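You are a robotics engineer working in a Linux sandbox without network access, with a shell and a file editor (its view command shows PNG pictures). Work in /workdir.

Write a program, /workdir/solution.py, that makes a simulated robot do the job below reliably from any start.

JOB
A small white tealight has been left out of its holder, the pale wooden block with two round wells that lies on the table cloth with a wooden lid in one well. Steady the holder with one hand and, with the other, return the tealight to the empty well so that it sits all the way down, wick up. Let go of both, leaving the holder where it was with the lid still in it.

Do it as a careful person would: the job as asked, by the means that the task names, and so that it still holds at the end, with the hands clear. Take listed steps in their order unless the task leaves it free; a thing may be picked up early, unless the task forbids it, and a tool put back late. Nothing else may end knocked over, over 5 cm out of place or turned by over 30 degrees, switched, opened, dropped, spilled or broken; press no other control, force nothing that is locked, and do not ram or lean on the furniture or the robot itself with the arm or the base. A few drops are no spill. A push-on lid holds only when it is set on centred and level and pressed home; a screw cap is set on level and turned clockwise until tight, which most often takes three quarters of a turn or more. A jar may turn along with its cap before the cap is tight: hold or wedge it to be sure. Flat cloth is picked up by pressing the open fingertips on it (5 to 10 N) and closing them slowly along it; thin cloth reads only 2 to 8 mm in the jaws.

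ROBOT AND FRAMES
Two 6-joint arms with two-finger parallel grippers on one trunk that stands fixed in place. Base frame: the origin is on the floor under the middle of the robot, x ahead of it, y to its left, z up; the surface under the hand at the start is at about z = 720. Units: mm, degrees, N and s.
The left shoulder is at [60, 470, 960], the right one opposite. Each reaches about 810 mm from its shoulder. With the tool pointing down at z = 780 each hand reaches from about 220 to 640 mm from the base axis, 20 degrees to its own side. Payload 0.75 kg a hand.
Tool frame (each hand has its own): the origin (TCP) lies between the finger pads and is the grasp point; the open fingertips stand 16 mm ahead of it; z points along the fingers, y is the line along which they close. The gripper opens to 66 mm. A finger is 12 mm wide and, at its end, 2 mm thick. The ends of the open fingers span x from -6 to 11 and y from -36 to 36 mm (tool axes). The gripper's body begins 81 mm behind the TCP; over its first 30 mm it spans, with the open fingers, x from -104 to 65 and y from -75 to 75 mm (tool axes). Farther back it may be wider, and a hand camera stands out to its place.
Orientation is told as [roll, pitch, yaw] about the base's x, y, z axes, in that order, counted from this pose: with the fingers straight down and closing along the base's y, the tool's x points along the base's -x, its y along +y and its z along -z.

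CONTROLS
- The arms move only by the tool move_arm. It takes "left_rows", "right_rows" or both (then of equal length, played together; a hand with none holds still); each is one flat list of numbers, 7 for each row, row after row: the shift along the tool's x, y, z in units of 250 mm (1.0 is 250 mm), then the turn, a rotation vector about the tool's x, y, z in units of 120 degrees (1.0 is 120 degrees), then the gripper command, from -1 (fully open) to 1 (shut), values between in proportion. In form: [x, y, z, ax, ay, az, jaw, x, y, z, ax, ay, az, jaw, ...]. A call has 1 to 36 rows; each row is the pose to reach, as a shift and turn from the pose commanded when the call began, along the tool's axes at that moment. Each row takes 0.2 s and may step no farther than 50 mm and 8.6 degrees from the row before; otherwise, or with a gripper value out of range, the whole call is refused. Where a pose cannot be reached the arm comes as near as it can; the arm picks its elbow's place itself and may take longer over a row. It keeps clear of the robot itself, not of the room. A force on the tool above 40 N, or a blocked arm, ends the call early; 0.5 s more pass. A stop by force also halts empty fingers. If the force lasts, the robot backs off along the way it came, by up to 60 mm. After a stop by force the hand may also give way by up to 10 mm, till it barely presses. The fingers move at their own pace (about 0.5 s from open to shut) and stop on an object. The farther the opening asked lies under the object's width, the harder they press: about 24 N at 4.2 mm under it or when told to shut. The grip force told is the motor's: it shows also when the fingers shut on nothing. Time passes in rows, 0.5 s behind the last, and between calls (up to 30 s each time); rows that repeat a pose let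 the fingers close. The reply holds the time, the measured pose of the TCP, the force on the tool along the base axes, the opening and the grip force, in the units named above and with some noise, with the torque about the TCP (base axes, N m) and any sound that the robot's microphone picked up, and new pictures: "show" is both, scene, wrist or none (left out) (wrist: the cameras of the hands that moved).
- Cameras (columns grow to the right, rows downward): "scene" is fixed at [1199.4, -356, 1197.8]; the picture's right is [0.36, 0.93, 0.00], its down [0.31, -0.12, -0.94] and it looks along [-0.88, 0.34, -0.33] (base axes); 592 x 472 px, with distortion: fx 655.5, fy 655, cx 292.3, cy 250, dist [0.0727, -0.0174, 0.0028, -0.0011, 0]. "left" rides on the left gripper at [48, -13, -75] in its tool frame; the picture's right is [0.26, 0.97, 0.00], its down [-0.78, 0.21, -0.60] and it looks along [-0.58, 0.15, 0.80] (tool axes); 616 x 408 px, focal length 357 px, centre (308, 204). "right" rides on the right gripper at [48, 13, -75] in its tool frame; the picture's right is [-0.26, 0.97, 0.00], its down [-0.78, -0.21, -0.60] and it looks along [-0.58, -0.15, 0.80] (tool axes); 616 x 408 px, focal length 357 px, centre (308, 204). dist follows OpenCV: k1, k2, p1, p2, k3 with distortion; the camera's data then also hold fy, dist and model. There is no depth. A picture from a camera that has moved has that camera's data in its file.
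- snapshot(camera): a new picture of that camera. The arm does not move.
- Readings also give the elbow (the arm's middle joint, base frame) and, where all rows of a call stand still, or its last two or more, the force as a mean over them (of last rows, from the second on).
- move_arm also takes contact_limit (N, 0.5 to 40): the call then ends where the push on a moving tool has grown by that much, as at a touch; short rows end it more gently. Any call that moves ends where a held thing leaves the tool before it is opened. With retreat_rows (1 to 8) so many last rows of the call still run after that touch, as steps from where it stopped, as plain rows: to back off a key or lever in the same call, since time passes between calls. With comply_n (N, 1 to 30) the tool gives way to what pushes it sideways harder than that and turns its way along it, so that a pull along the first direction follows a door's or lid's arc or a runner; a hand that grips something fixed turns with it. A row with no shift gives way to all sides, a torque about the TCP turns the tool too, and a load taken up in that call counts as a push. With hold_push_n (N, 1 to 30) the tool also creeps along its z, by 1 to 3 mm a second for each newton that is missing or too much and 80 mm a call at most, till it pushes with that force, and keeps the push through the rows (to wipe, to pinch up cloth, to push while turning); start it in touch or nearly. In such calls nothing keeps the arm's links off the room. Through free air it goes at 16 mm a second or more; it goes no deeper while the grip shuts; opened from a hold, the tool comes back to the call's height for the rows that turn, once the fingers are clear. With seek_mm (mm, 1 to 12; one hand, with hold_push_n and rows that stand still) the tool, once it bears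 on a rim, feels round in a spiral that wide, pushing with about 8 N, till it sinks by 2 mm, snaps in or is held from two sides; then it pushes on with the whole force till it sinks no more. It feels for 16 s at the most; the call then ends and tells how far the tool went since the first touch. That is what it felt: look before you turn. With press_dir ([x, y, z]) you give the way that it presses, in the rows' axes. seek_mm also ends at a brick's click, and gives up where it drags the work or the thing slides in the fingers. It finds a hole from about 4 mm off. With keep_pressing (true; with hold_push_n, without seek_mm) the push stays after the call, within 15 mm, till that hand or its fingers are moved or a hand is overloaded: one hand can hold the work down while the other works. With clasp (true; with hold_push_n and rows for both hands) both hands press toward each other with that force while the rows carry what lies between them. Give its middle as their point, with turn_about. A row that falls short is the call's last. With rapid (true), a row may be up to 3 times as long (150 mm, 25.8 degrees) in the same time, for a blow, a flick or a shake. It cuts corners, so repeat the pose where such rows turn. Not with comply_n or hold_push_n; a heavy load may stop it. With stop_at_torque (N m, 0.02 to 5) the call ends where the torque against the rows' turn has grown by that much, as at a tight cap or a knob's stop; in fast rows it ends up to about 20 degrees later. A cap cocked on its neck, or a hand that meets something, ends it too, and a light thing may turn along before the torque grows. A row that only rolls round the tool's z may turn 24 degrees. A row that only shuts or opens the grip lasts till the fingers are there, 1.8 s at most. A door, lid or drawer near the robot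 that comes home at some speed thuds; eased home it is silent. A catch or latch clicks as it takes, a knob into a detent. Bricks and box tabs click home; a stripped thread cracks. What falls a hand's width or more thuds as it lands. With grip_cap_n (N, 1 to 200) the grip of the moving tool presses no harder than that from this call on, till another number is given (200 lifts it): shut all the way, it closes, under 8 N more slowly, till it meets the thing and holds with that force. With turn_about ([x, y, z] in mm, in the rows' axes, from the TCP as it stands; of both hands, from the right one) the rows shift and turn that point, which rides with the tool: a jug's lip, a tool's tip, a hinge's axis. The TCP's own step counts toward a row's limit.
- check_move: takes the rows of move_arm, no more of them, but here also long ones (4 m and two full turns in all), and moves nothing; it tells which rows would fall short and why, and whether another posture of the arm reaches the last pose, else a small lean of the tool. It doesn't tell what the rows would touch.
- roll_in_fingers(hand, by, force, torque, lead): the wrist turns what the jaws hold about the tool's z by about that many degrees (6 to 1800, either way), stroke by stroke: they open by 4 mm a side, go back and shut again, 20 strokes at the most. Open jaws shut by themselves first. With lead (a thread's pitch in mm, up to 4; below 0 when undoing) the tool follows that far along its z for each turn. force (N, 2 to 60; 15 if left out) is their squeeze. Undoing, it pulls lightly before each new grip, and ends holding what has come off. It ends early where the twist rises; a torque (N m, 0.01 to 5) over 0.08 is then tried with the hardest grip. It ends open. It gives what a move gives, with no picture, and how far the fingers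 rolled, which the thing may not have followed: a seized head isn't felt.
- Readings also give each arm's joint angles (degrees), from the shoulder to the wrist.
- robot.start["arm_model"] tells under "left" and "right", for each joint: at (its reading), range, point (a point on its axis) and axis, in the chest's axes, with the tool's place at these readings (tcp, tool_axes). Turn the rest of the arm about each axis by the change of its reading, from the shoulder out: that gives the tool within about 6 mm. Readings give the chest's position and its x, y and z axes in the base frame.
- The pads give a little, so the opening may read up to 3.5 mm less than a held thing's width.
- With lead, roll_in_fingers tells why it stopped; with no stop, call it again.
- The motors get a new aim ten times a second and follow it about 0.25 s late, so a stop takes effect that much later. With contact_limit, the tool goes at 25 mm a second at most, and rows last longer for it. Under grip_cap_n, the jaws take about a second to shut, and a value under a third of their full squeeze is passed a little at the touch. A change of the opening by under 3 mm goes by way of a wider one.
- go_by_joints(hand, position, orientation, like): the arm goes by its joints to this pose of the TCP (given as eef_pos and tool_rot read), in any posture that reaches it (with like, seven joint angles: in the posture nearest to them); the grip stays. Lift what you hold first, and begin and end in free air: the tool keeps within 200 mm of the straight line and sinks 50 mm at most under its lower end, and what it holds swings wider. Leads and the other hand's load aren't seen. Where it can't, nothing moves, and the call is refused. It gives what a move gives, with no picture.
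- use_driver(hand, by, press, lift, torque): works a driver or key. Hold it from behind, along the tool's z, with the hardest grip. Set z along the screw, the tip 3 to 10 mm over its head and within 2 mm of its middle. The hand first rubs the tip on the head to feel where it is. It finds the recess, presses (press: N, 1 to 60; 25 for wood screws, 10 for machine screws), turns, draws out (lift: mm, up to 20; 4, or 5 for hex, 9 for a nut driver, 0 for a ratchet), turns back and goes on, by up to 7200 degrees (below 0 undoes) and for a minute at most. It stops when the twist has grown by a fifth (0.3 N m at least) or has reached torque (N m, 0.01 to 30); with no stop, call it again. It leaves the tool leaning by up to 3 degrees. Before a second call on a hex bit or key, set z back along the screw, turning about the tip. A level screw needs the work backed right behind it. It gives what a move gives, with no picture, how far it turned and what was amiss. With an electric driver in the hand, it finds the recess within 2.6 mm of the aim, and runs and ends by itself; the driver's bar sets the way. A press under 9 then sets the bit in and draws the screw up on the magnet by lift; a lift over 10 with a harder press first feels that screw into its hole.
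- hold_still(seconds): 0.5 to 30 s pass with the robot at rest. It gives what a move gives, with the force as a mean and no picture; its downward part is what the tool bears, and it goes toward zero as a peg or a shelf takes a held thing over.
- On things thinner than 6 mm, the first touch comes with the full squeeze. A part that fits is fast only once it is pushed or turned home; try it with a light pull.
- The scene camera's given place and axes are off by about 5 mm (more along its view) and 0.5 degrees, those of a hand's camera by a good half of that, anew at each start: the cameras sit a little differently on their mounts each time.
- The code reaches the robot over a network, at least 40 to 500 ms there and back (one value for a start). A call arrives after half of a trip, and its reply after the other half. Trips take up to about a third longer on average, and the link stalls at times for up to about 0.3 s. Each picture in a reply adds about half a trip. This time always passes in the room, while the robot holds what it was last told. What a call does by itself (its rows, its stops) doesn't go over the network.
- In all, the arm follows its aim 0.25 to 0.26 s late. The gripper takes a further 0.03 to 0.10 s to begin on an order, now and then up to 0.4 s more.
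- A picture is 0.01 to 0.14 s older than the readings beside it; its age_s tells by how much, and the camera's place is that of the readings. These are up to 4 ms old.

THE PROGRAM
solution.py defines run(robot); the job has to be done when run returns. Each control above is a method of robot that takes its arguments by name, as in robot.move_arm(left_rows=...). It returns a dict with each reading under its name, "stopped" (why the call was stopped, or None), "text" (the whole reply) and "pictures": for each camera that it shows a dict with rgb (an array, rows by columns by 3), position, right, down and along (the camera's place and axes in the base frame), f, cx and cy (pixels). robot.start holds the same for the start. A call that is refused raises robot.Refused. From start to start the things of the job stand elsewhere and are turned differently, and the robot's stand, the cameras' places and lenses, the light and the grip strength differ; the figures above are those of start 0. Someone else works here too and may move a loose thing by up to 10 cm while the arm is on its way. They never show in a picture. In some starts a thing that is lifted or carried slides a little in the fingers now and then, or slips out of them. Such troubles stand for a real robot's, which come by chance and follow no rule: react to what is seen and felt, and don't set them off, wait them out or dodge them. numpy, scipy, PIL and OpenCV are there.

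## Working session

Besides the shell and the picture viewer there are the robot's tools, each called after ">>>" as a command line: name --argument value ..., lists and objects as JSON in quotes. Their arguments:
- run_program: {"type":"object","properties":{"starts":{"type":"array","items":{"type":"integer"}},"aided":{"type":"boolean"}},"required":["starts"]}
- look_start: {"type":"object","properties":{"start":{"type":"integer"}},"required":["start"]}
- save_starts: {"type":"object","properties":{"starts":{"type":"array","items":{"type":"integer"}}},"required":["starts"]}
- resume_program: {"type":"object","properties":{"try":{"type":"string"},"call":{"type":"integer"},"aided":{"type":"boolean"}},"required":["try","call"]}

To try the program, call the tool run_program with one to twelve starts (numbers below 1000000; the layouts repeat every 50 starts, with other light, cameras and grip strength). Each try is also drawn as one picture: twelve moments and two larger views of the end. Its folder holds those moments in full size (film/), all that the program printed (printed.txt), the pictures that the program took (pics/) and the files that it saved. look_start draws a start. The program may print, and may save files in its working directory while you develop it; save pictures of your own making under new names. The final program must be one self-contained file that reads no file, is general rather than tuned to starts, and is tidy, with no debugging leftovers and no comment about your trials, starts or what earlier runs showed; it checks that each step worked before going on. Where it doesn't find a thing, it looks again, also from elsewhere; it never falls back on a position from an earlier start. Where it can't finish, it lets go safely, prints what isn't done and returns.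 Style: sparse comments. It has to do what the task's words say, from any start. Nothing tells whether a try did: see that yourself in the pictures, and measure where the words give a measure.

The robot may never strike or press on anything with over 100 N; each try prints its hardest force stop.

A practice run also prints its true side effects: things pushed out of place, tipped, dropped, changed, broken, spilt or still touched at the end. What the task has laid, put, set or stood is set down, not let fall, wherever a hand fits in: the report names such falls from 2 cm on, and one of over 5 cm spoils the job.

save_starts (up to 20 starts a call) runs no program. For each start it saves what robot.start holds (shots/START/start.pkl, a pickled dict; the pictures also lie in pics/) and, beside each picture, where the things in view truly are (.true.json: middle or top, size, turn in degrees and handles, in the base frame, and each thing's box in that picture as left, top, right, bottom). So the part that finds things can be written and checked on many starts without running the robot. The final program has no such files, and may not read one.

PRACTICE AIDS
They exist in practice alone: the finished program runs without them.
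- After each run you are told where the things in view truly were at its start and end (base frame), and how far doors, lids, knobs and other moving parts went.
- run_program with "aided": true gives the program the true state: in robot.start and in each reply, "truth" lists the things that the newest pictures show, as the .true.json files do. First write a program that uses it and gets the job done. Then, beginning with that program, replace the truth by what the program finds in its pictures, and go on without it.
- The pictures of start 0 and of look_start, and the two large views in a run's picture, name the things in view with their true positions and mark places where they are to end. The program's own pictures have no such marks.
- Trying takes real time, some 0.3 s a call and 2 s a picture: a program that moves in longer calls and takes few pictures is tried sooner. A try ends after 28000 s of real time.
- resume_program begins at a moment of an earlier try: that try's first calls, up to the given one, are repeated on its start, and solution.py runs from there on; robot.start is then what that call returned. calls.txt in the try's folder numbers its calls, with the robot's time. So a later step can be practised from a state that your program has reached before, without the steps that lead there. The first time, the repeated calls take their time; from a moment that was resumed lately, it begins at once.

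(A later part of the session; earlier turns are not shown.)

View /tmp/m_scene.png

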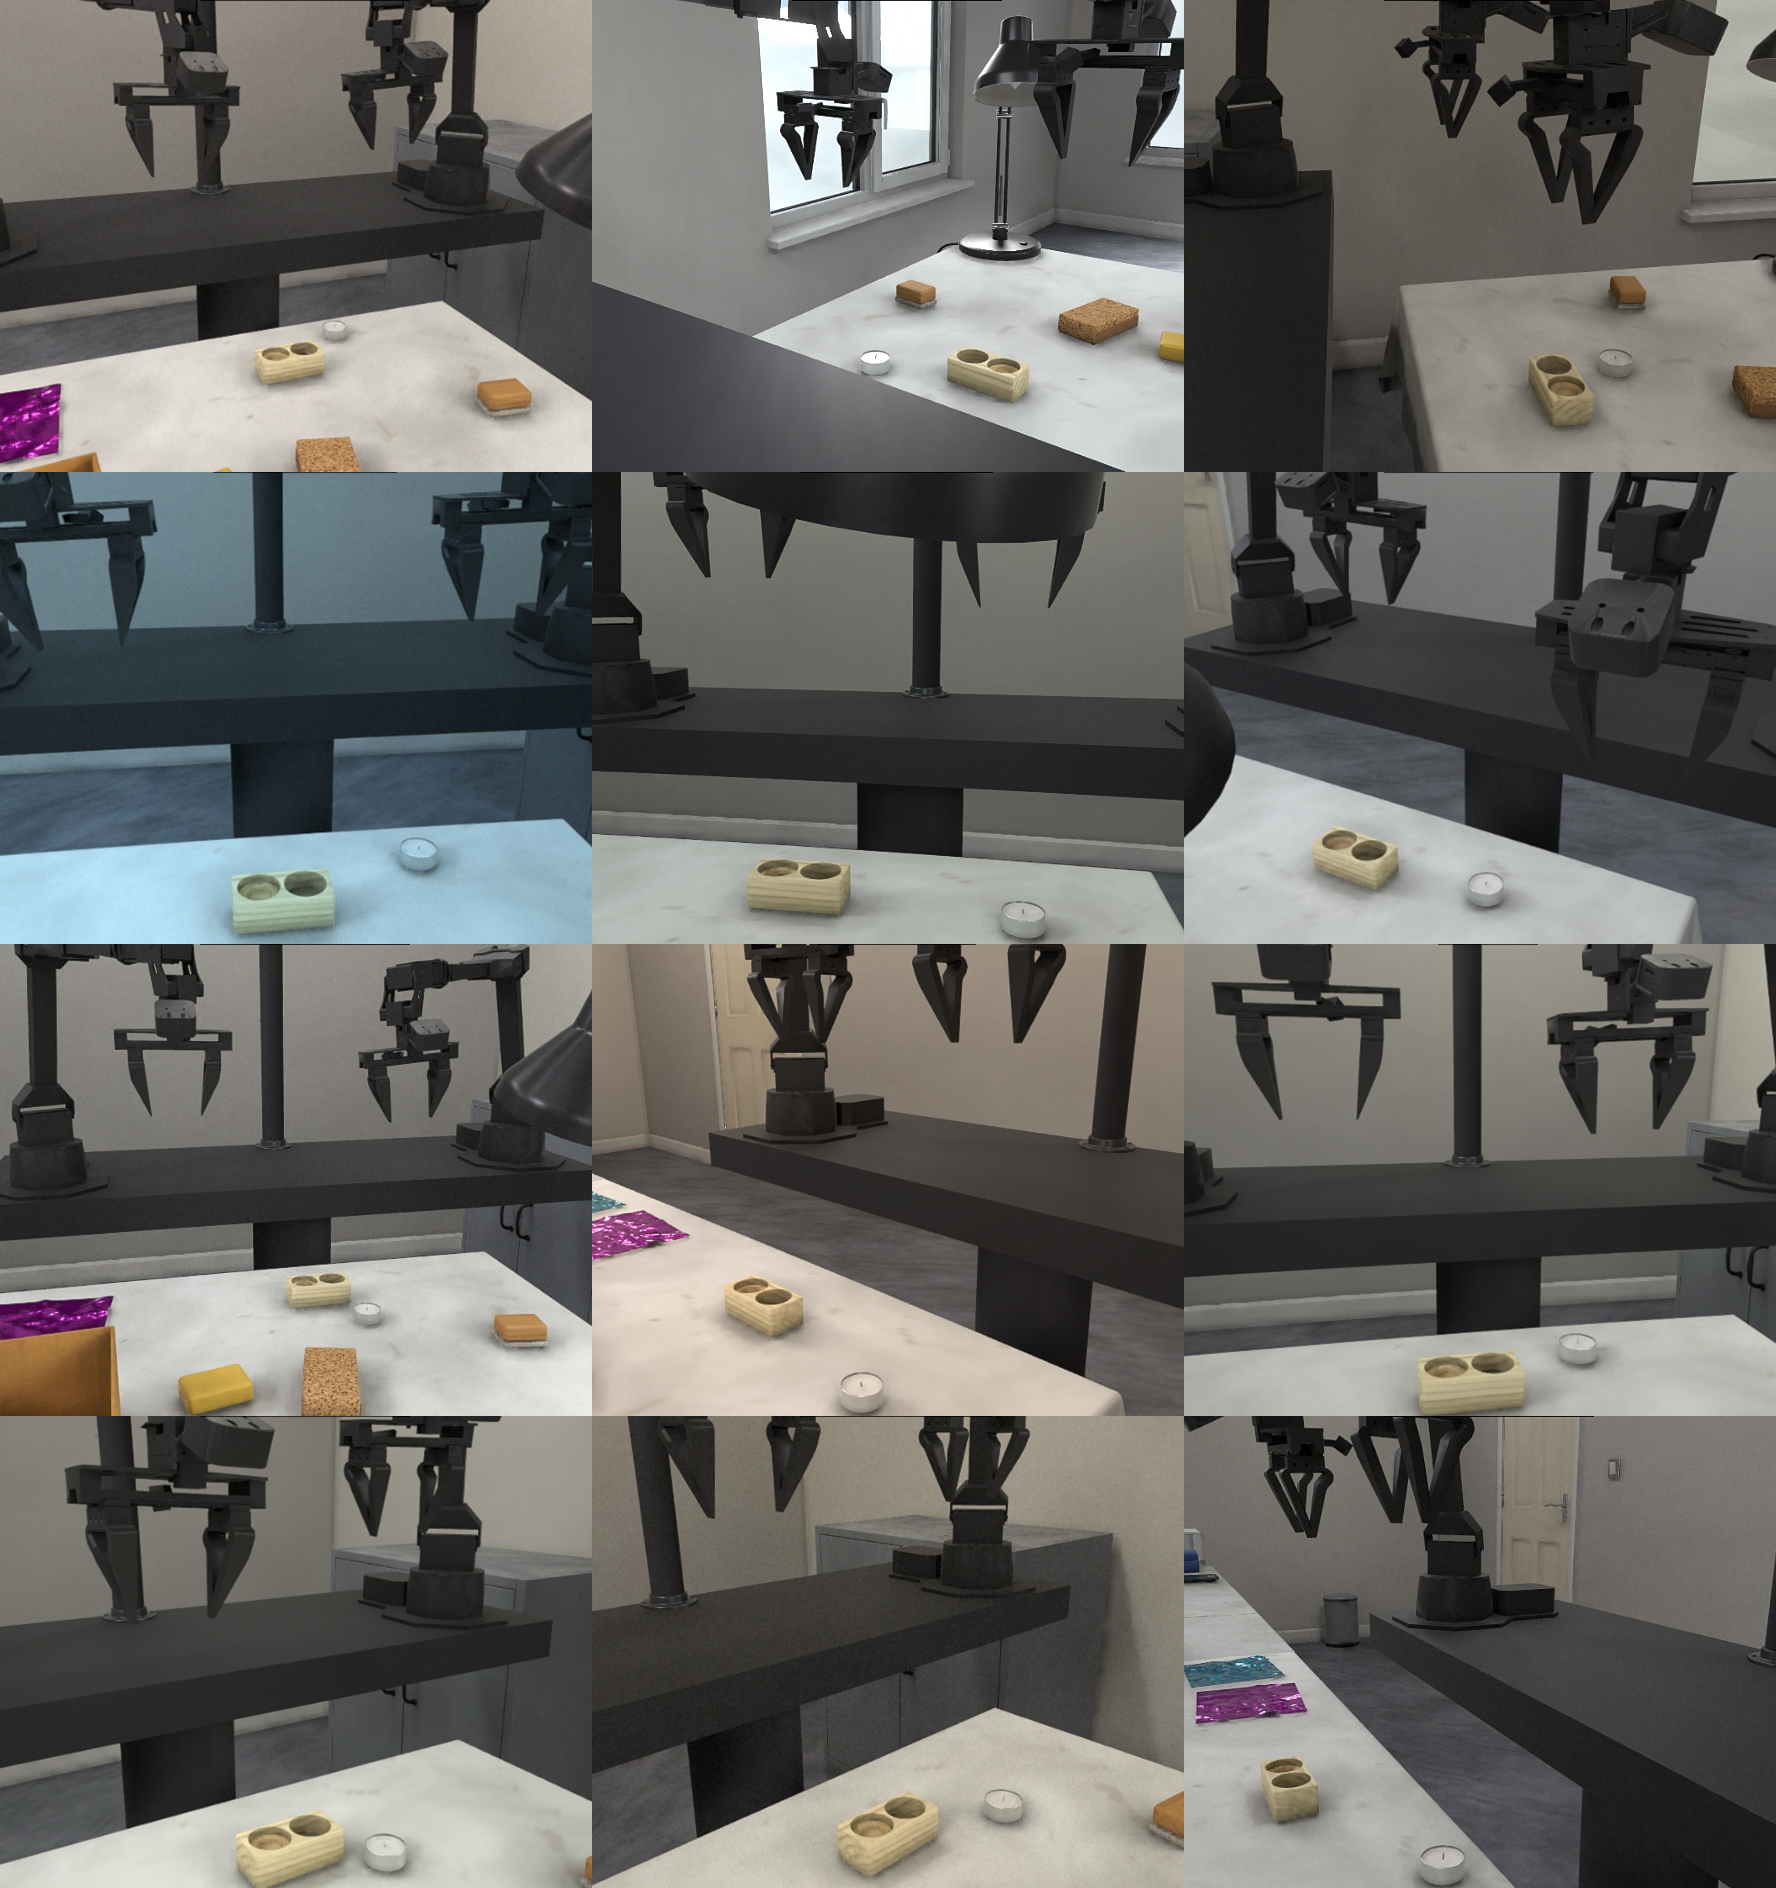

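View /tmp/m_left.png

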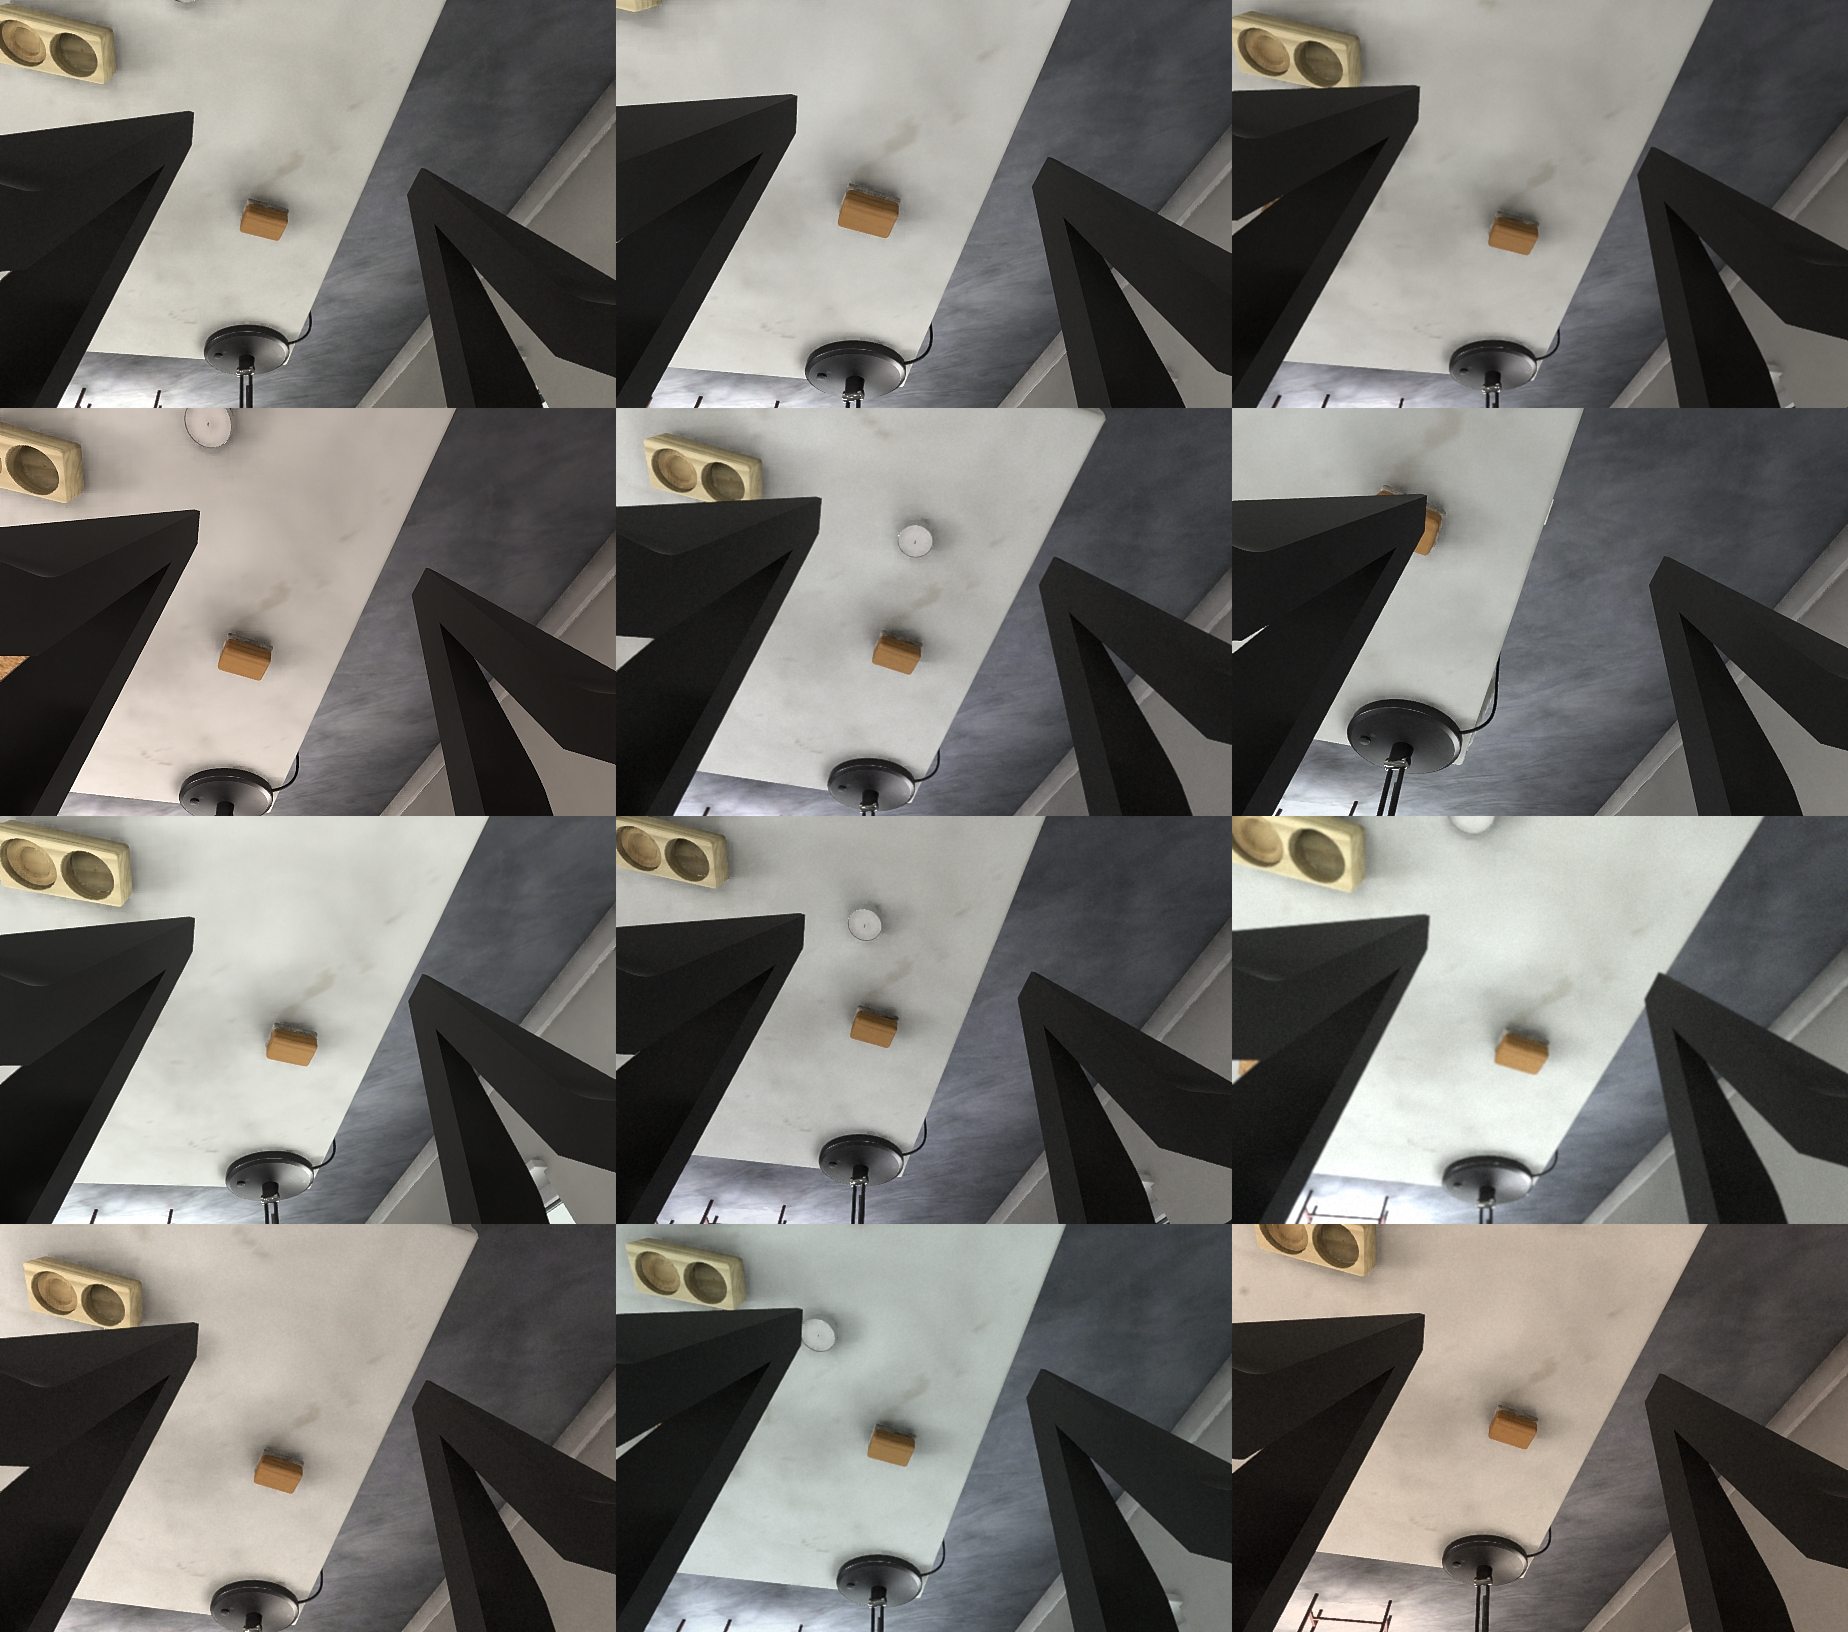

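```bash
cd /workdir; python3 -c "
import pickle,numpy as np
from scipy.spatial.transform import Rotation as Ro
np.set_printoptions(precision=3,suppress=True)
R0=np.diag([-1,1,-1.])
for s in range(20):
    d=pickle.load(open(f'shots/{s}/start.pkl','rb'))
    for h in ['left','right']:
        R=Ro.from_euler('xyz',d[h+'_tool_rot'],degrees=True).as_matrix()@R0
        p=d['pictures'][h]
        print(s,h,d[h+'_tool_rot'],R.T@(p['position']-d[h+'_eef_pos']),R.T@p['right'],R.T@p['along'],p['f'],p['cx'],p['cy'],p['rgb'].shape,p.get('dist'))
    p=d['pictures']['scene'];print('   scene',p['f'],p['rgb'].shape,p.get('dist'),p.get('model'))
"
```

```text
0 left [0.6, 0.4, 0.0] [ 48.327 -13.611 -75.411] [ 0.254  0.967 -0.   ] [-0.577  0.152  0.803] 356.6 308.0 204.0 (408, 616, 3) None
0 right [-0.4, 0.6, 0.1] [ 47.765  12.359 -74.992] [-0.258  0.966  0.   ] [-0.576 -0.154  0.803] 356.6 308.0 204.0 (408, 616, 3) None
   scene 655.5 (472, 592, 3) [ 0.073 -0.017  0.003 -0.001  0.   ] radial
1 left [0.7, 0.6, 0.0] [ 48.39  -13.28  -75.365] [ 0.254  0.967 -0.001] [-0.577  0.152  0.802] 356.6 308.0 204.0 (408, 616, 3) None
1 right [-0.4, 0.5, 0.2] [ 48.108  12.445 -74.672] [-0.257  0.966 -0.001] [-0.577 -0.153  0.802] 356.6 308.0 204.0 (408, 616, 3) None
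   scene 655.5 (472, 592, 3) [ 0.073 -0.017  0.003 -0.001  0.   ] radial
2 left [0.5, 0.4, -0.1] [ 48.003 -11.927 -75.174] [ 0.257  0.966 -0.   ] [-0.576  0.154  0.802] 356.6 308.0 204.0 (408, 616, 3) None
2 right [-0.3, 0.5, 0.1] [ 48.227  13.593 -74.554] [-0.256  0.967  0.001] [-0.576 -0.153  0.803] 356.6 308.0 204.0 (408, 616, 3) None
   scene 655.5 (472, 592, 3) [ 0.073 -0.017  0.003 -0.001  0.   ] radial
3 left [0.5, 0.5, -0.1] [ 47.931 -12.729 -74.899] [ 0.257  0.966 -0.002] [-0.576  0.155  0.802] 356.6 308.0 204.0 (408, 616, 3) None
3 right [-0.5, 0.4, 0.1] [ 47.997  13.233 -74.585] [-0.256  0.967 -0.003] [-0.576 -0.151  0.803] 356.6 308.0 204.0 (408, 616, 3) None
   scene 646.5 (472, 592, 3) [ 0.073 -0.017  0.003 -0.001  0.   ] radial
4 left [0.6, 0.4, 0.0] [ 47.425 -12.713 -75.208] [ 0.256  0.967 -0.   ] [-0.576  0.153  0.803] 356.6 308.0 204.0 (408, 616, 3) None
4 right [-0.6, 0.4, 0.1] [ 47.799  13.299 -74.911] [-0.256  0.967 -0.   ] [-0.577 -0.152  0.802] 356.6 308.0 204.0 (408, 616, 3) None
   scene 649.5 (472, 592, 3) [ 0.073 -0.017  0.003 -0.001  0.   ] radial
5 left [0.3, 0.8, -0.1] [ 47.827 -12.59  -74.906] [ 0.258  0.966 -0.001] [-0.577  0.155  0.802] 356.6 308.0 204.0 (408, 616, 3) None
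5 right [-0.6, 0.3, 0.1] [ 47.866  13.302 -74.594] [-0.255  0.967 -0.001] [-0.577 -0.152  0.803] 356.6 308.0 204.0 (408, 616, 3) None
   scene 655.5 (472, 592, 3) [ 0.073 -0.017  0.003 -0.001  0.   ] radial
6 left [0.4, 0.3, -0.2] [ 48.146 -13.442 -75.245] [ 0.256  0.967 -0.001] [-0.575  0.153  0.804] 356.6 308.0 204.0 (408, 616, 3) None
6 right [-0.4, 0.4, 0.1] [ 47.9    12.161 -74.754] [-0.256  0.967  0.001] [-0.576 -0.153  0.803] 356.6 308.0 204.0 (408, 616, 3) None
   scene 655.5 (472, 592, 3) [ 0.073 -0.017  0.003 -0.001  0.   ] radial
7 left [0.6, 0.4, -0.1] [ 48.502 -12.198 -75.095] [0.256 0.967 0.   ] [-0.576  0.152  0.803] 356.6 308.0 204.0 (408, 616, 3) None
7 right [-0.5, 0.4, 0.1] [ 48.598  13.232 -74.781] [-0.257  0.966  0.   ] [-0.576 -0.153  0.803] 356.6 308.0 204.0 (408, 616, 3) None
   scene 636.2 (472, 592, 3) [ 0.073 -0.017  0.003 -0.001  0.   ] radial
8 left [0.7, 0.5, -0.1] [ 48.729 -12.971 -74.842] [ 0.256  0.967 -0.   ] [-0.578  0.153  0.802] 356.6 308.0 204.0 (408, 616, 3) None
8 right [-0.4, 0.4, 0.1] [ 48.798  12.464 -74.55 ] [-0.258  0.966 -0.001] [-0.577 -0.154  0.802] 356.6 308.0 204.0 (408, 616, 3) None
   scene 616.5 (472, 592, 3) [ 0.073 -0.017  0.003 -0.001  0.   ] radial
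9 left [0.5, 0.3, 0.0] [ 47.593 -12.145 -75.061] [ 0.257  0.966 -0.001] [-0.577  0.154  0.802] 356.6 308.0 204.0 (408, 616, 3) None
9 right [-0.4, 0.5, 0.1] [ 48.531  13.161 -74.873] [-0.255  0.967  0.   ] [-0.578 -0.152  0.802] 356.6 308.0 204.0 (408, 616, 3) None
   scene 655.5 (472, 592, 3) [ 0.073 -0.017  0.003 -0.001  0.   ] radial
10 left [0.6, 0.4, -0.1] [ 49.001 -12.599 -75.096] [ 0.257  0.966 -0.001] [-0.576  0.154  0.803] 356.6 308.0 204.0 (408, 616, 3) None
10 right [-0.4, 0.3, 0.1] [ 48.869  12.463 -74.734] [-0.255  0.967 -0.001] [-0.577 -0.152  0.803] 356.6 308.0 204.0 (408, 616, 3) None
   scene 646.7 (472, 592, 3) [ 0.073 -0.017  0.003 -0.001  0.   ] radial
11 left [0.6, 0.5, -0.1] [ 47.732 -13.495 -75.232] [0.257 0.966 0.   ] [-0.577  0.154  0.802] 356.6 308.0 204.0 (408, 616, 3) None
11 right [-0.4, 0.4, 0.1] [ 47.399  12.561 -74.66 ] [-0.256  0.967  0.001] [-0.576 -0.153  0.803] 356.6 308.0 204.0 (408, 616, 3) None
   scene 655.5 (472, 592, 3) [ 0.073 -0.017  0.003 -0.001  0.   ] radial
12 left [0.4, 0.4, -0.1] [ 48.803 -12.559 -75.251] [ 0.256  0.967 -0.   ] [-0.576  0.153  0.803] 356.6 308.0 204.0 (408, 616, 3) None
12 right [-0.5, 0.5, 0.0] [ 48.751  12.45  -74.489] [-0.256  0.967  0.   ] [-0.577 -0.153  0.803] 356.6 308.0 204.0 (408, 616, 3) None
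   scene 655.5 (472, 592, 3) [ 0.073 -0.017  0.003 -0.001  0.   ] radial
13 left [0.5, 0.4, -0.1] [ 48.502 -12.529 -75.075] [ 0.256  0.967 -0.002] [-0.577  0.155  0.802] 356.6 308.0 204.0 (408, 616, 3) None
13 right [-0.6, 0.3, 0.0] [ 48.59   13.22  -74.589] [-0.257  0.966 -0.002] [-0.577 -0.152  0.803] 356.6 308.0 204.0 (408, 616, 3) None
   scene 645.2 (472, 592, 3) [ 0.073 -0.017  0.003 -0.001  0.   ] radial
14 left [0.5, 0.5, -0.1] [ 48.935 -12.927 -75.392] [0.256 0.967 0.001] [-0.578  0.152  0.802] 356.6 308.0 204.0 (408, 616, 3) None
14 right [-0.5, 0.5, 0.1] [ 48.329  12.233 -74.591] [-0.256  0.967 -0.   ] [-0.578 -0.153  0.802] 356.6 308.0 204.0 (408, 616, 3) None
   scene 655.5 (472, 592, 3) [ 0.073 -0.017  0.003 -0.001  0.   ] radial
15 left [0.6, 0.5, -0.1] [ 48.133 -12.297 -75.116] [ 0.256  0.967 -0.001] [-0.577  0.153  0.802] 356.6 308.0 204.0 (408, 616, 3) None
15 right [-0.5, 0.3, 0.0] [ 48.29   13.351 -74.468] [-0.256  0.967 -0.001] [-0.577 -0.152  0.803] 356.6 308.0 204.0 (408, 616, 3) None
   scene 655.5 (472, 592, 3) [ 0.073 -0.017  0.003 -0.001  0.   ] radial
16 left [0.6, 0.5, -0.1] [ 47.831 -13.397 -75.03 ] [ 0.256  0.967 -0.   ] [-0.576  0.152  0.803] 356.6 308.0 204.0 (408, 616, 3) None
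16 right [-0.6, 0.4, 0.0] [ 47.321  13.019 -74.612] [-0.256  0.967 -0.   ] [-0.576 -0.152  0.803] 356.6 308.0 204.0 (408, 616, 3) None
   scene 655.5 (472, 592, 3) [ 0.073 -0.017  0.003 -0.001  0.   ] radial
17 left [0.7, 0.6, -0.1] [ 47.865 -12.065 -75.156] [ 0.255  0.967 -0.001] [-0.578  0.153  0.802] 356.6 308.0 204.0 (408, 616, 3) None
17 right [-0.6, 0.3, 0.1] [ 48.166  13.402 -74.693] [-0.257  0.966 -0.003] [-0.577 -0.151  0.803] 356.6 308.0 204.0 (408, 616, 3) None
   scene 655.5 (472, 592, 3) [ 0.073 -0.017  0.003 -0.001  0.   ] radial
18 left [0.4, 0.4, -0.1] [ 47.602 -12.259 -74.957] [ 0.256  0.967 -0.   ] [-0.577  0.153  0.803] 356.6 308.0 204.0 (408, 616, 3) None
18 right [-0.6, 0.5, 0.1] [ 47.527  13.301 -74.631] [-0.255  0.967 -0.001] [-0.577 -0.151  0.803] 356.6 308.0 204.0 (408, 616, 3) None
   scene 655.5 (472, 592, 3) [ 0.073 -0.017  0.003 -0.001  0.   ] radial
19 left [0.3, 0.5, -0.1] [ 49.234 -12.692 -75.141] [ 0.256  0.967 -0.001] [-0.577  0.153  0.802] 356.6 308.0 204.0 (408, 616, 3) None
19 right [-0.6, 0.3, 0.1] [ 49.369  12.402 -74.877] [-0.256  0.967 -0.001] [-0.577 -0.152  0.803] 356.6 308.0 204.0 (408, 616, 3) None
   scene 655.5 (472, 592, 3) [ 0.073 -0.017  0.003 -0.001  0.   ] radial
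```

```bash
cd /workdir; mkdir -p dev; cat > dev/base.py <<'E'
import numpy as np
from scipy.spatial.transform import Rotation as Ro
np.set_printoptions(precision=2, suppress=True, linewidth=160)
R0 = np.diag([-1., 1., -1.])
SH = {'left': np.array([60, 470, 960.]), 'right': np.array([60, -470, 960.])}

def lean(az, tilt):
    return (Ro.from_euler('z', az, degrees=True) * Ro.from_euler('y', -tilt, degrees=True)).as_matrix() @ R0

def jaw_of(w):
    return float(np.clip(1 - 2 * w / 66., -1, 1))

class Bot:
    def __init__(s, robot):
        s.r = robot; s.last = robot.start
        s.jaw = {h: (-1. if s.last[h + '_grip_force'] < 3 else 1.) for h in ('left', 'right')}
    def pose(s, h):
        return np.array(s.last[h + '_eef_pos'], float), Ro.from_euler('xyz', s.last[h + '_tool_rot'], degrees=True).as_matrix() @ R0
    def rows(s, h, p, R, n):
        p0, R0_ = s.pose(h)
        d = R0_.T @ (p - p0); w = Ro.from_matrix(R0_.T @ R).as_rotvec(degrees=True)
        return [float(v) for k in range(1, n + 1) for v in (*(d * k / n / 250), *(w * k / n / 120), s.jaw[h])]
    def need(s, h, p, R, step):
        p0, R0_ = s.pose(h)
        return max(1, int(np.ceil(max(np.linalg.norm(p - p0) / step, np.degrees(Ro.from_matrix(R0_.T @ R).magnitude()) / 7))))
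    def go(s, goals, step=30, hold=0, **kw):
        n = min(36 - hold, max(s.need(h, *g, step) for h, g in goals.items()))
        a = {}
        for h, g in goals.items():
            r = s.rows(h, *g, n); a[h + '_rows'] = r + r[-7:] * hold
        s.last = s.r.move_arm(**a, **kw)
        for h, g in goals.items():
            p, R = s.pose(h)
            print(h, 't', s.last['time_s'], 'err', p - g[0], Ro.from_matrix(R @ g[1].T).as_rotvec(degrees=True), 'F', s.last[h + '_contact_force'], 'w', s.last[h + '_gripper_width'], s.last[h + '_grip_force'], 'q', s.last[h + '_joint angles'], s.last['stopped'])
        return s.last
    def shift(s, h, d, n=1, hold=0, **kw):
        p0, R = s.pose(h)
        r = s.rows(h, p0 + d, R, n)
        s.last = s.r.move_arm(**{h + '_rows': r + r[-7:] * hold}, **kw)
        p, R1 = s.pose(h)
        print(h, 't', s.last['time_s'], 'asked', np.array(d, float), 'went', p - p0, Ro.from_matrix(R1 @ R.T).as_rotvec(degrees=True), 'at', p, 'F', s.last[h + '_contact_force'], 'w', s.last[h + '_gripper_width'], s.last[h + '_grip_force'], s.last['stopped'])
        return s.last

def truth(rep):
    t = rep['truth']
    t = t['things'] if isinstance(t, dict) else t
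    return {x['name']: x for x in t}
E
cat > dev/e1.py <<'E'
def run(robot):
    b = Bot(robot)
    T = truth(robot.start)
    tl = np.array(T['tealight']['centre']); H = np.array(T['wooden holder block']['centre'])
    az = np.degrees(np.arctan2(*(tl - SH['left'])[1::-1]))
    b.go({'left': (np.array([400, 80, 1000.]), lean(0, -20)), 'right': (np.array([400, -200, 1000.]), lean(0, -20))}, show='both')
    print(b.last['text'])
    RL = lean(az, 35); u = np.array([np.cos(np.radians(az)), np.sin(np.radians(az)), 0])
    RR = lean(90, 50)
    b.go({'left': (tl - 60 * u + [0, 0, 150], lean(az, 10)), 'right': (H + [0, -130, 150], lean(70, 25))}, show='both')
    b.go({'left': (tl - 60 * u + [0, 0, 75], RL), 'right': (H + [0, -110, 70], RR)}, show='both')
    b.go({'left': (tl - 60 * u + [0, 0, 75], RL), 'right': (H + [0, -110, 70], RR)})
    b.go({'left': (tl - 30 * u + [0, 0, 45], RL), 'right': (H + [0, -80, 40], RR)}, show='both')
    for d in [(1, 0, 0)] * 5 + [(-1, 0, 0)] * 8 + [(0, 1, 0)] * 5 + [(0, -1, 0)] * 8 + [(0, 0, 1)] * 8 + [(0, 0, -1)] * 10:
        b.shift('left', d)
    b.last = robot.hold_still(seconds=2); print(b.pose('left')[0])
    print(b.last['text'])
E
cat dev/base.py dev/e1.py > solution.py
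```

```text
(no output)
```

>>> run_program --starts '[0]' --aided true

```text
start 0: the program ran to its end; ended at 61 s after 50 calls; force stops 0; side effects: none; picture: runs/002_start0/film.png
truly, at the start (base frame, mm): wooden holder block middle [420.0, -50.0, 736.0], turned -90.0 degrees; tealight middle [337.0, 59.0, 728.0], turned -14.0 degrees; block top [420.0, -29.0, 735.0], turned -90.0 degrees; round wooden lid middle [420.0, -72.0, 740.0], turned -90.0 degrees; beeswax block middle [650.0, -230.0, 732.0], turned -78.0 degrees; foil wrapping sheet middle [410.0, -450.0, 721.0], its own corners [[338.0, -355.0, 721.0], [324.0, -534.0, 720.0], [484.0, -545.0, 720.0], [495.0, -367.0, 721.0]], 100% lying open; felt waxing block middle [600.0, 180.0, 735.0], turned -98.0 degrees; sanding block middle [670.0, -100.0, 735.0], turned -15.0 degrees
truly, at the end (base frame, mm): wooden holder block middle [420.0, -50.0, 736.0], turned -90.0 degrees; tealight middle [303.0, -28.0, 728.0], turned -13.0 degrees; block top [420.0, -29.0, 735.0], turned -90.0 degrees; round wooden lid middle [420.0, -72.0, 740.0], turned -90.0 degrees; sanding block middle [670.0, -100.0, 735.0], turned -15.0 degrees; beeswax block middle [650.0, -230.0, 732.0], turned -78.0 degrees; felt waxing block middle [600.0, 180.0, 735.0], turned -98.0 degrees; foil wrapping sheet middle [410.0, -450.0, 721.0], its own corners [[338.0, -355.0, 721.0], [324.0, -534.0, 720.0], [484.0, -545.0, 720.0], [495.0, -367.0, 721.0]], 100% lying open
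6.0 0.1 None
left t 45.4 asked [0. 0. 1.] went [-0.2  0.2 -0.1] [0.08 0.06 0.  ] at [313.   88.7 765.2] F [-0.9, 1.8, -4.8] w 66.0 0.1 None
left t 46.4 asked [0. 0. 1.] went [-0.2  0.2 -0.1] [ 0.17  0.11 -0.  ] at [312.8  88.9 765.1] F [-0.8, 1.0, -5.1] w 66.0 0.1 None
left t 47.5 asked [0. 0. 1.] went [-0.3  0.  -0.1] [ 0.08  0.06 -0.  ] at [312.5  88.9 765. ] F [-2.6, 1.7, -5.6] w 66.0 0.1 None
left t 48.5 asked [ 0.  0. -1.] went [ 0.1 -0.3  0.3] [0. 0. 0.] at [312.6  88.6 765.3] F [-0.6, 1.7, -5.4] w 66.0 0.0 None
left t 49.6 asked [ 0.  0. -1.] went [0.1 0.  0.2] [-0.05  0.07 -0.05] at [312.7  88.6 765.5] F [1.3, -0.7, -2.1] w 66.0 0.0 None
left t 50.7 asked [ 0.  0. -1.] went [ 0.1 -0.3  0.3] [-0.12 -0.18  0.05] at [312.8  88.3 765.8] F [0.8, -0.5, -1.1] w 66.0 0.1 None
left t 51.7 asked [ 0.  0. -1.] went [ 0.6 -0.6  0.4] [-0.17 -0.11 -0.  ] at [313.4  87.7 766.2] F [-0.1, 3.9, 1.0] w 66.0 0.0 None
left t 52.8 asked [ 0.  0. -1.] went [ 0.2 -0.9  0.5] [-0.08 -0.06  0.  ] at [313.6  86.8 766.7] F [0.6, 0.0, 1.6] w 66.0 0.1 None
left t 53.9 asked [ 0.  0. -1.] went [ 0.1 -0.2  0.1] [-0.08 -0.06 -0.1 ] at [313.7  86.6 766.8] F [-1.7, 2.5, 3.2] w 66.0 0.0 None
left t 55.0 asked [ 0.  0. -1.] went [ 0.3 -0.5  0.4] [-0.17 -0.11 -0.1 ] at [314.   86.1 767.2] F [-1.6, 1.7, 2.6] w 66.0 0.1 None
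left t 56.0 asked [ 0.  0. -1.] went [ 0.3 -0.5  0.3] [-0.04 -0.12  0.06] at [314.3  85.6 767.5] F [-1.0, 2.8, 3.6] w 66.0 0.0 None
left t 57.0 asked [ 0.  0. -1.] went [ 0.4 -0.5  0.3] [-0.25 -0.17 -0.  ] at [314.7  85.1 767.8] F [-2.9, 5.6, 6.3] w 66.0 0.0 None
left t 58.1 asked [ 0.  0. -1.] went [ 0.1 -0.6  0.3] [-0.17 -0.11 -0.  ] at [314.8  84.5 768.1] F [-3.7, 3.3, 6.9] w 66.0 0.1 None
[314.9  84.2 767.8]
time_s: 61.0
left_eef_pos: [314.9, 84.2, 767.8]
left_tool_rot: [0.2, -34.4, -56.2]
left_contact_force: [-3.1, 3.6, 6.6]
left_mean force: [-2.89, 3.83, 6.99]
left_ft_torque: [0.24, 0.25, 0.02]
left_gripper_width: 66.0
left_grip_force: 0.1
left_joint angles: [56.7, 29.4, 0.0, 120.5, 6.6, -4.2, -6.1]
left_elbow: [169.1, 303.1, 1192.0]
right_eef_pos: [419.4, -129.0, 775.5]
right_tool_rot: [0.5, -50.2, 89.5]
right_contact_force: [-1.9, -0.9, 1.5]
right_mean force: [-0.71, -0.48, 2.01]
right_ft_torque: [-0.03, 0.01, 0.03]
right_gripper_width: 66.0
right_grip_force: 0.0
right_joint angles: [27.5, 39.9, 0.0, 106.1, 84.4, 43.3, -133.1]
right_elbow: [271.0, -359.8, 1152.1]
chest position: [0.1, 0.0, 959.9]
chest axes: [[1.0, 0.0, 0.0], [0.0, 1.0, 0.0], [0.0, 0.0, 1.0]]
```

```bash
cd /workdir; ls runs/002_start0 runs/002_start0/pics; cat runs/002_start0/printed.txt | grep -v '^[a-z_ ]*:' | cut -c1-220 | head -60; cat runs/002_start0/calls.txt | head -8 | cut -c1-200
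```

```text
runs/002_start0:
calls.txt
film
film.png
pics
printed.txt
solution.py

runs/002_start0/pics:
000_left.json
000_left.png
000_right.json
000_right.png
000_scene.json
000_scene.png
001_left.json
001_left.png
001_right.json
001_right.png
001_scene.json
001_scene.png
002_left.json
002_left.png
002_right.json
002_right.png
002_scene.json
002_scene.png
003_left.json
003_left.png
003_right.json
003_right.png
003_scene.json
003_scene.png
005_left.json
005_left.png
005_right.json
005_right.png
005_scene.json
005_scene.png
left t 1.7 err [-3.  -1.   4.8] [-0.85 -1.5  -0.1 ] F [-14.5, 13.2, -4.8] w 66.0 0.1 q [44.1, 52.9, 0.0, 17.4, 15.7, 121.6, 50.7] None
right t 1.7 err [-1.7 -0.7  3.2] [-0.  -0.4 -0.1] F [-19.3, -12.4, -8.1] w 66.0 0.1 q [33.6, 26.5, 0.0, 65.6, 11.1, 104.3, 34.8] None
left hand out of reach, approached as far as the arm can: row 4 (row 4: joint 5 at its end (1 is at the shoulder); short by 4.0 mm and 1.0 degrees)
left joints allow a turn about the tool's z of: [220.0, -120.0]
right joints allow a turn about the tool's z of: [140.0, -210.0]
left t 5.6 err [  0.83   5.85 -10.3 ] [1.68 1.62 0.46] F [11.3, -14.6, -4.0] w 66.0 0.0 q [55.3, 18.4, 0.0, 103.9, 0.5, 50.1, -0.6] None
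right t 5.6 err [ 0.8  3.1 -6. ] [-0.32  0.89  0.33] F [9.8, 6.4, 0.4] w 66.0 0.1 q [32.7, 17.7, 0.0, 105.8, 24.1, 39.7, -53.9] None
left t 8.1 err [ 2.93 -4.85 17.  ] [-1.4  -1.32 -0.44] F [3.0, -3.4, 7.1] w 66.0 0.0 q [56.1, 18.2, 0.0, 127.0, 2.6, -2.1, -3.1] None
right t 8.1 err [-0.4 -1.7  6.1] [ 0.1  -0.58 -0.09] F [-13.3, -3.0, 5.5] w 66.0 0.1 q [23.4, 32.5, 0.0, 110.9, 79.3, 45.5, -131.0] None
left t 9.7 err [-0.57 -0.95  0.6 ] [-0.29 -0.1   0.06] F [2.5, -4.1, 7.0] w 66.0 0.0 q [56.2, 20.4, 0.0, 127.3, 1.1, -3.0, -0.9] None
right t 9.7 err [ 1.3 -0.2  0.8] [ 0.3  -0.26 -0.11] F [-12.9, -5.8, 5.8] w 66.0 0.1 q [23.4, 33.7, 0.0, 110.2, 79.7, 45.6, -131.3] None
left t 11.0 err [-5.03  5.32 -4.4 ] [ 0.7   0.57 -0.14] F [-6.8, 9.3, 6.8] w 66.0 0.1 q [56.1, 28.8, 0.0, 121.3, -1.0, -4.2, 1.0] None
right t 11.0 err [-2.3 -1.   2.2] [0.3  0.45 0.04] F [-10.7, -7.1, 7.2] w 66.0 0.0 q [27.3, 39.3, 0.0, 106.7, 84.2, 43.6, -133.0] None
left t 12.6 asked [1. 0. 0.] went [ 1.1 -1.6  0. ] [-0.12 -0.18 -0.04] at [316.3  87.6 768.6] F [-8.7, 9.8, 6.9] w 66.0 0.0 None
left t 13.6 asked [1. 0. 0.] went [ 0.4 -0.1  0.1] [0. 0. 0.] at [316.7  87.5 768.7] F [-6.9, 7.8, 6.4] w 66.0 0.1 None
left t 14.6 asked [1. 0. 0.] went [1.7 0.6 0.2] [-0.13  0.01  0.04] at [318.4  88.1 768.9] F [-8.5, 9.3, 6.8] w 66.0 0.0 None
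left t 15.7 asked [1. 0. 0.] went [ 0.2  0.  -0.5] [ 0.13 -0.01 -0.14] at [318.6  88.1 768.4] F [-6.7, 8.5, 5.9] w 66.0 0.0 None
left t 16.8 asked [1. 0. 0.] went [ 0.3 -0.2  0.1] [-0.08 -0.06 -0.  ] at [318.9  87.9 768.5] F [-7.2, 8.3, 6.9] w 66.0 0.1 None
left t 17.8 asked [-1.  0.  0.] went [ 0.3 -0.2  0. ] [0. 0. 0.] at [319.2  87.7 768.5] F [-6.5, 7.7, 5.7] w 66.0 0.1 None
left t 19.0 asked [-1.  0.  0.] went [ 0.3 -0.2  0.1] [-0.13  0.01  0.14] at [319.5  87.5 768.6] F [-2.7, 4.8, 7.0] w 66.0 0.0 None
left t 20.1 asked [-1.  0.  0.] went [ 0.2 -0.1  0. ] [ 0.  -0.   0.2] at [319.7  87.4 768.6] F [-0.4, 1.8, 5.5] w 66.0 0.1 None
left t 21.1 asked [-1.  0.  0.] went [ 0.1 -0.3 -0.2] [-0.08 -0.06  0.  ] at [319.8  87.1 768.4] F [1.2, -0.3, 4.0] w 66.0 0.1 None
left t 22.2 asked [-1.  0.  0.] went [-0.4 -0.1 -0.1] [0.08 0.06 0.1 ] at [319.4  87.  768.3] F [1.9, -1.7, 1.8] w 66.0 0.0 None
left t 23.2 asked [-1.  0.  0.] went [-1.  -0.4 -0.1] [0. 0. 0.] at [318.4  86.6 768.2] F [4.6, -5.5, 2.0] w 66.0 0.0 None
left t 24.3 asked [-1.  0.  0.] went [-0.8  0.9 -0.6] [0.08 0.06 0.  ] at [317.6  87.5 767.6] F [4.5, -3.8, 2.1] w 66.0 0.0 None
left t 25.3 asked [-1.  0.  0.] went [-1.3 -0.5 -0.2] [-0.08 -0.06 -0.  ] at [316.3  87.  767.4] F [5.6, -5.5, 1.8] w 66.0 0.1 None
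left t 26.4 asked [0. 1. 0.] went [-0.5  0.6 -0.6] [ 0.13 -0.01 -0.14] at [315.8  87.6 766.8] F [3.4, -6.6, 2.8] w 66.0 0.1 None
left t 27.5 asked [0. 1. 0.] went [-1.1  1.2 -1. ] [ 0.17  0.11 -0.  ] at [314.7  88.8 765.8] F [4.0, -7.0, -0.6] w 66.0 0.0 None
left t 28.5 asked [0. 1. 0.] went [-0.9  1.6 -0.9] [ 0.08  0.06 -0.2 ] at [313.8  90.4 764.9] F [2.4, -8.2, 0.4] w 66.0 0.0 None
left t 29.5 asked [0. 1. 0.] went [ 0.4  0.7 -0.2] [0. 0. 0.] at [314.2  91.1 764.7] F [3.5, -7.8, -2.5] w 66.0 0.1 None
left t 30.6 asked [0. 1. 0.] went [-0.3  0.5 -0.3] [ 0.08  0.06 -0.1 ] at [313.9  91.6 764.4] F [2.3, -5.9, -1.9] w 66.0 0.0 None
left t 31.6 asked [ 0. -1.  0.] went [ 0.2 -0.1 -0.2] [0.  0.  0.1] at [314.1  91.5 764.2] F [3.0, -4.6, -1.4] w 66.0 0.0 None
left t 32.6 asked [ 0. -1.  0.] went [ 0.3  0.5 -0.1] [ 0.05 -0.07  0.06] at [314.4  92.  764.1] F [0.6, 1.0, -1.6] w 66.0 0.1 None
left t 33.7 asked [ 0. -1.  0.] went [-0.4  0.2  0. ] [0.08 0.06 0.2 ] at [314.   92.2 764.1] F [-1.2, 3.3, -0.7] w 66.0 0.1 None
left t 34.7 asked [ 0. -1.  0.] went [-0.5  0.  -0.2] [0.08 0.06 0.  ] at [313.5  92.2 763.9] F [-5.5, 8.5, 1.5] w 66.0 0.0 None
left t 35.8 asked [ 0. -1.  0.] went [ 0.7 -1.1  0.8] [0. 0. 0.] at [314.2  91.1 764.7] F [-4.4, 9.0, 2.5] w 66.0 0.1 None
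left t 36.8 asked [ 0. -1.  0.] went [-0.3 -0.7  0.2] [-0.08 -0.06 -0.  ] at [313.9  90.4 764.9] F [-5.5, 9.9, 3.1] w 66.0 0.0 None
left t 37.9 asked [ 0. -1.  0.] went [ 0.1 -0.9  0.3] [ 0.  -0.   0.1] at [314.   89.5 765.2] F [-5.0, 9.6, 2.3] w 66.0 0.0 None
left t 38.9 asked [ 0. -1.  0.] went [ 0.  -0.5  0.3] [-0.   0.  -0.1] at [314.   89.  765.5] F [-4.9, 9.2, 3.0] w 66.0 0.0 None
left t 40.0 asked [0. 0. 1.] went [ 0.  -0.7  0.1] [0. 0. 0.] at [314.   88.3 765.6] F [-5.6, 9.3, 3.2] w 66.0 0.0 None
left t 41.0 asked [0. 0. 1.] went [ 0.1 -0.4  0.2] [-0.08 -0.06  0.  ] at [314.1  87.9 765.8] F [-4.5, 8.8, 2.5] w 66.0 0.1 None
left t 42.2 asked [0. 0. 1.] went [-0.1  0.1 -0.1] [0.08 0.06 0.1 ] at [314.   88.  765.7] F [-2.2, 4.9, -0.1] w 66.0 0.0 None
left t 43.2 asked [0. 0. 1.] went [-0.5  0.5 -0.5] [0.25 0.17 0.  ] at [313.5  88.5 765.2] F [-2.7, 4.5, -2.2] w 66.0 0.1 None
left t 44.4 asked [0. 0. 1.] went [-0.3  0.   0.1] [ 0.17  0.11 -0.1 ] at [313.2  88.5 765.3] F [-3.2, 4.8, -2.1] w 66.0 0.1 None
left t 45.4 asked [0. 0. 1.] went [-0.2  0.2 -0.1] [0.08 0.06 0.  ] at [313.   88.7 765.2] F [-0.9, 1.8, -4.8] w 66.0 0.1 None
left t 46.4 asked [0. 0. 1.] went [-0.2  0.2 -0.1] [ 0.17  0.11 -0.  ] at [312.8  88.9 765.1] F [-0.8, 1.0, -5.1] w 66.0 0.1 None
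left t 47.5 asked [0. 0. 1.] went [-0.3  0.  -0.1] [ 0.08  0.06 -0.  ] at [312.5  88.9 765. ] F [-2.6, 1.7, -5.6] w 66.0 0.1 None
left t 48.5 asked [ 0.  0. -1.] went [ 0.1 -0.3  0.3] [0. 0. 0.] at [312.6  88.6 765.3] F [-0.6, 1.7, -5.4] w 66.0 0.0 None
left t 49.6 asked [ 0.  0. -1.] went [0.1 0.  0.2] [-0.05  0.07 -0.05] at [312.7  88.6 765.5] F [1.3, -0.7, -2.1] w 66.0 0.0 None
left t 50.7 asked [ 0.  0. -1.] went [ 0.1 -0.3  0.3] [-0.12 -0.18  0.05] at [312.8  88.3 765.8] F [0.8, -0.5, -1.1] w 66.0 0.1 None
left t 51.7 asked [ 0.  0. -1.] went [ 0.6 -0.6  0.4] [-0.17 -0.11 -0.  ] at [313.4  87.7 766.2] F [-0.1, 3.9, 1.0] w 66.0 0.0 None
left t 52.8 asked [ 0.  0. -1.] went [ 0.2 -0.9  0.5] [-0.08 -0.06  0.  ] at [313.6  86.8 766.7] F [0.6, 0.0, 1.6] w 66.0 0.1 None
left t 53.9 asked [ 0.  0. -1.] went [ 0.1 -0.2  0.1] [-0.08 -0.06 -0.1 ] at [313.7  86.6 766.8] F [-1.7, 2.5, 3.2] w 66.0 0.0 None
left t 55.0 asked [ 0.  0. -1.] went [ 0.3 -0.5  0.4] [-0.17 -0.11 -0.1 ] at [314.   86.1 767.2] F [-1.6, 1.7, 2.6] w 66.0 0.1 None
left t 56.0 asked [ 0.  0. -1.] went [ 0.3 -0.5  0.3] [-0.04 -0.12  0.06] at [314.3  85.6 767.5] F [-1.0, 2.8, 3.6] w 66.0 0.0 None
left t 57.0 asked [ 0.  0. -1.] went [ 0.4 -0.5  0.3] [-0.25 -0.17 -0.  ] at [314.7  85.1 767.8] F [-2.9, 5.6, 6.3] w 66.0 0.0 None
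left t 58.1 asked [ 0.  0. -1.] went [ 0.1 -0.6  0.3] [-0.17 -0.11 -0.  ] at [314.8  84.5 768.1] F [-3.7, 3.3, 6.9] w 66.0 0.1 None
[314.9  84.2 767.8]
1 1.7 s move_arm
2 5.6 s move_arm
3 8.1 s move_arm
4 9.7 s move_arm
5 11.0 s move_arm
6 12.6 s move_arm
7 13.6 s move_arm
8 14.6 s move_arm
```

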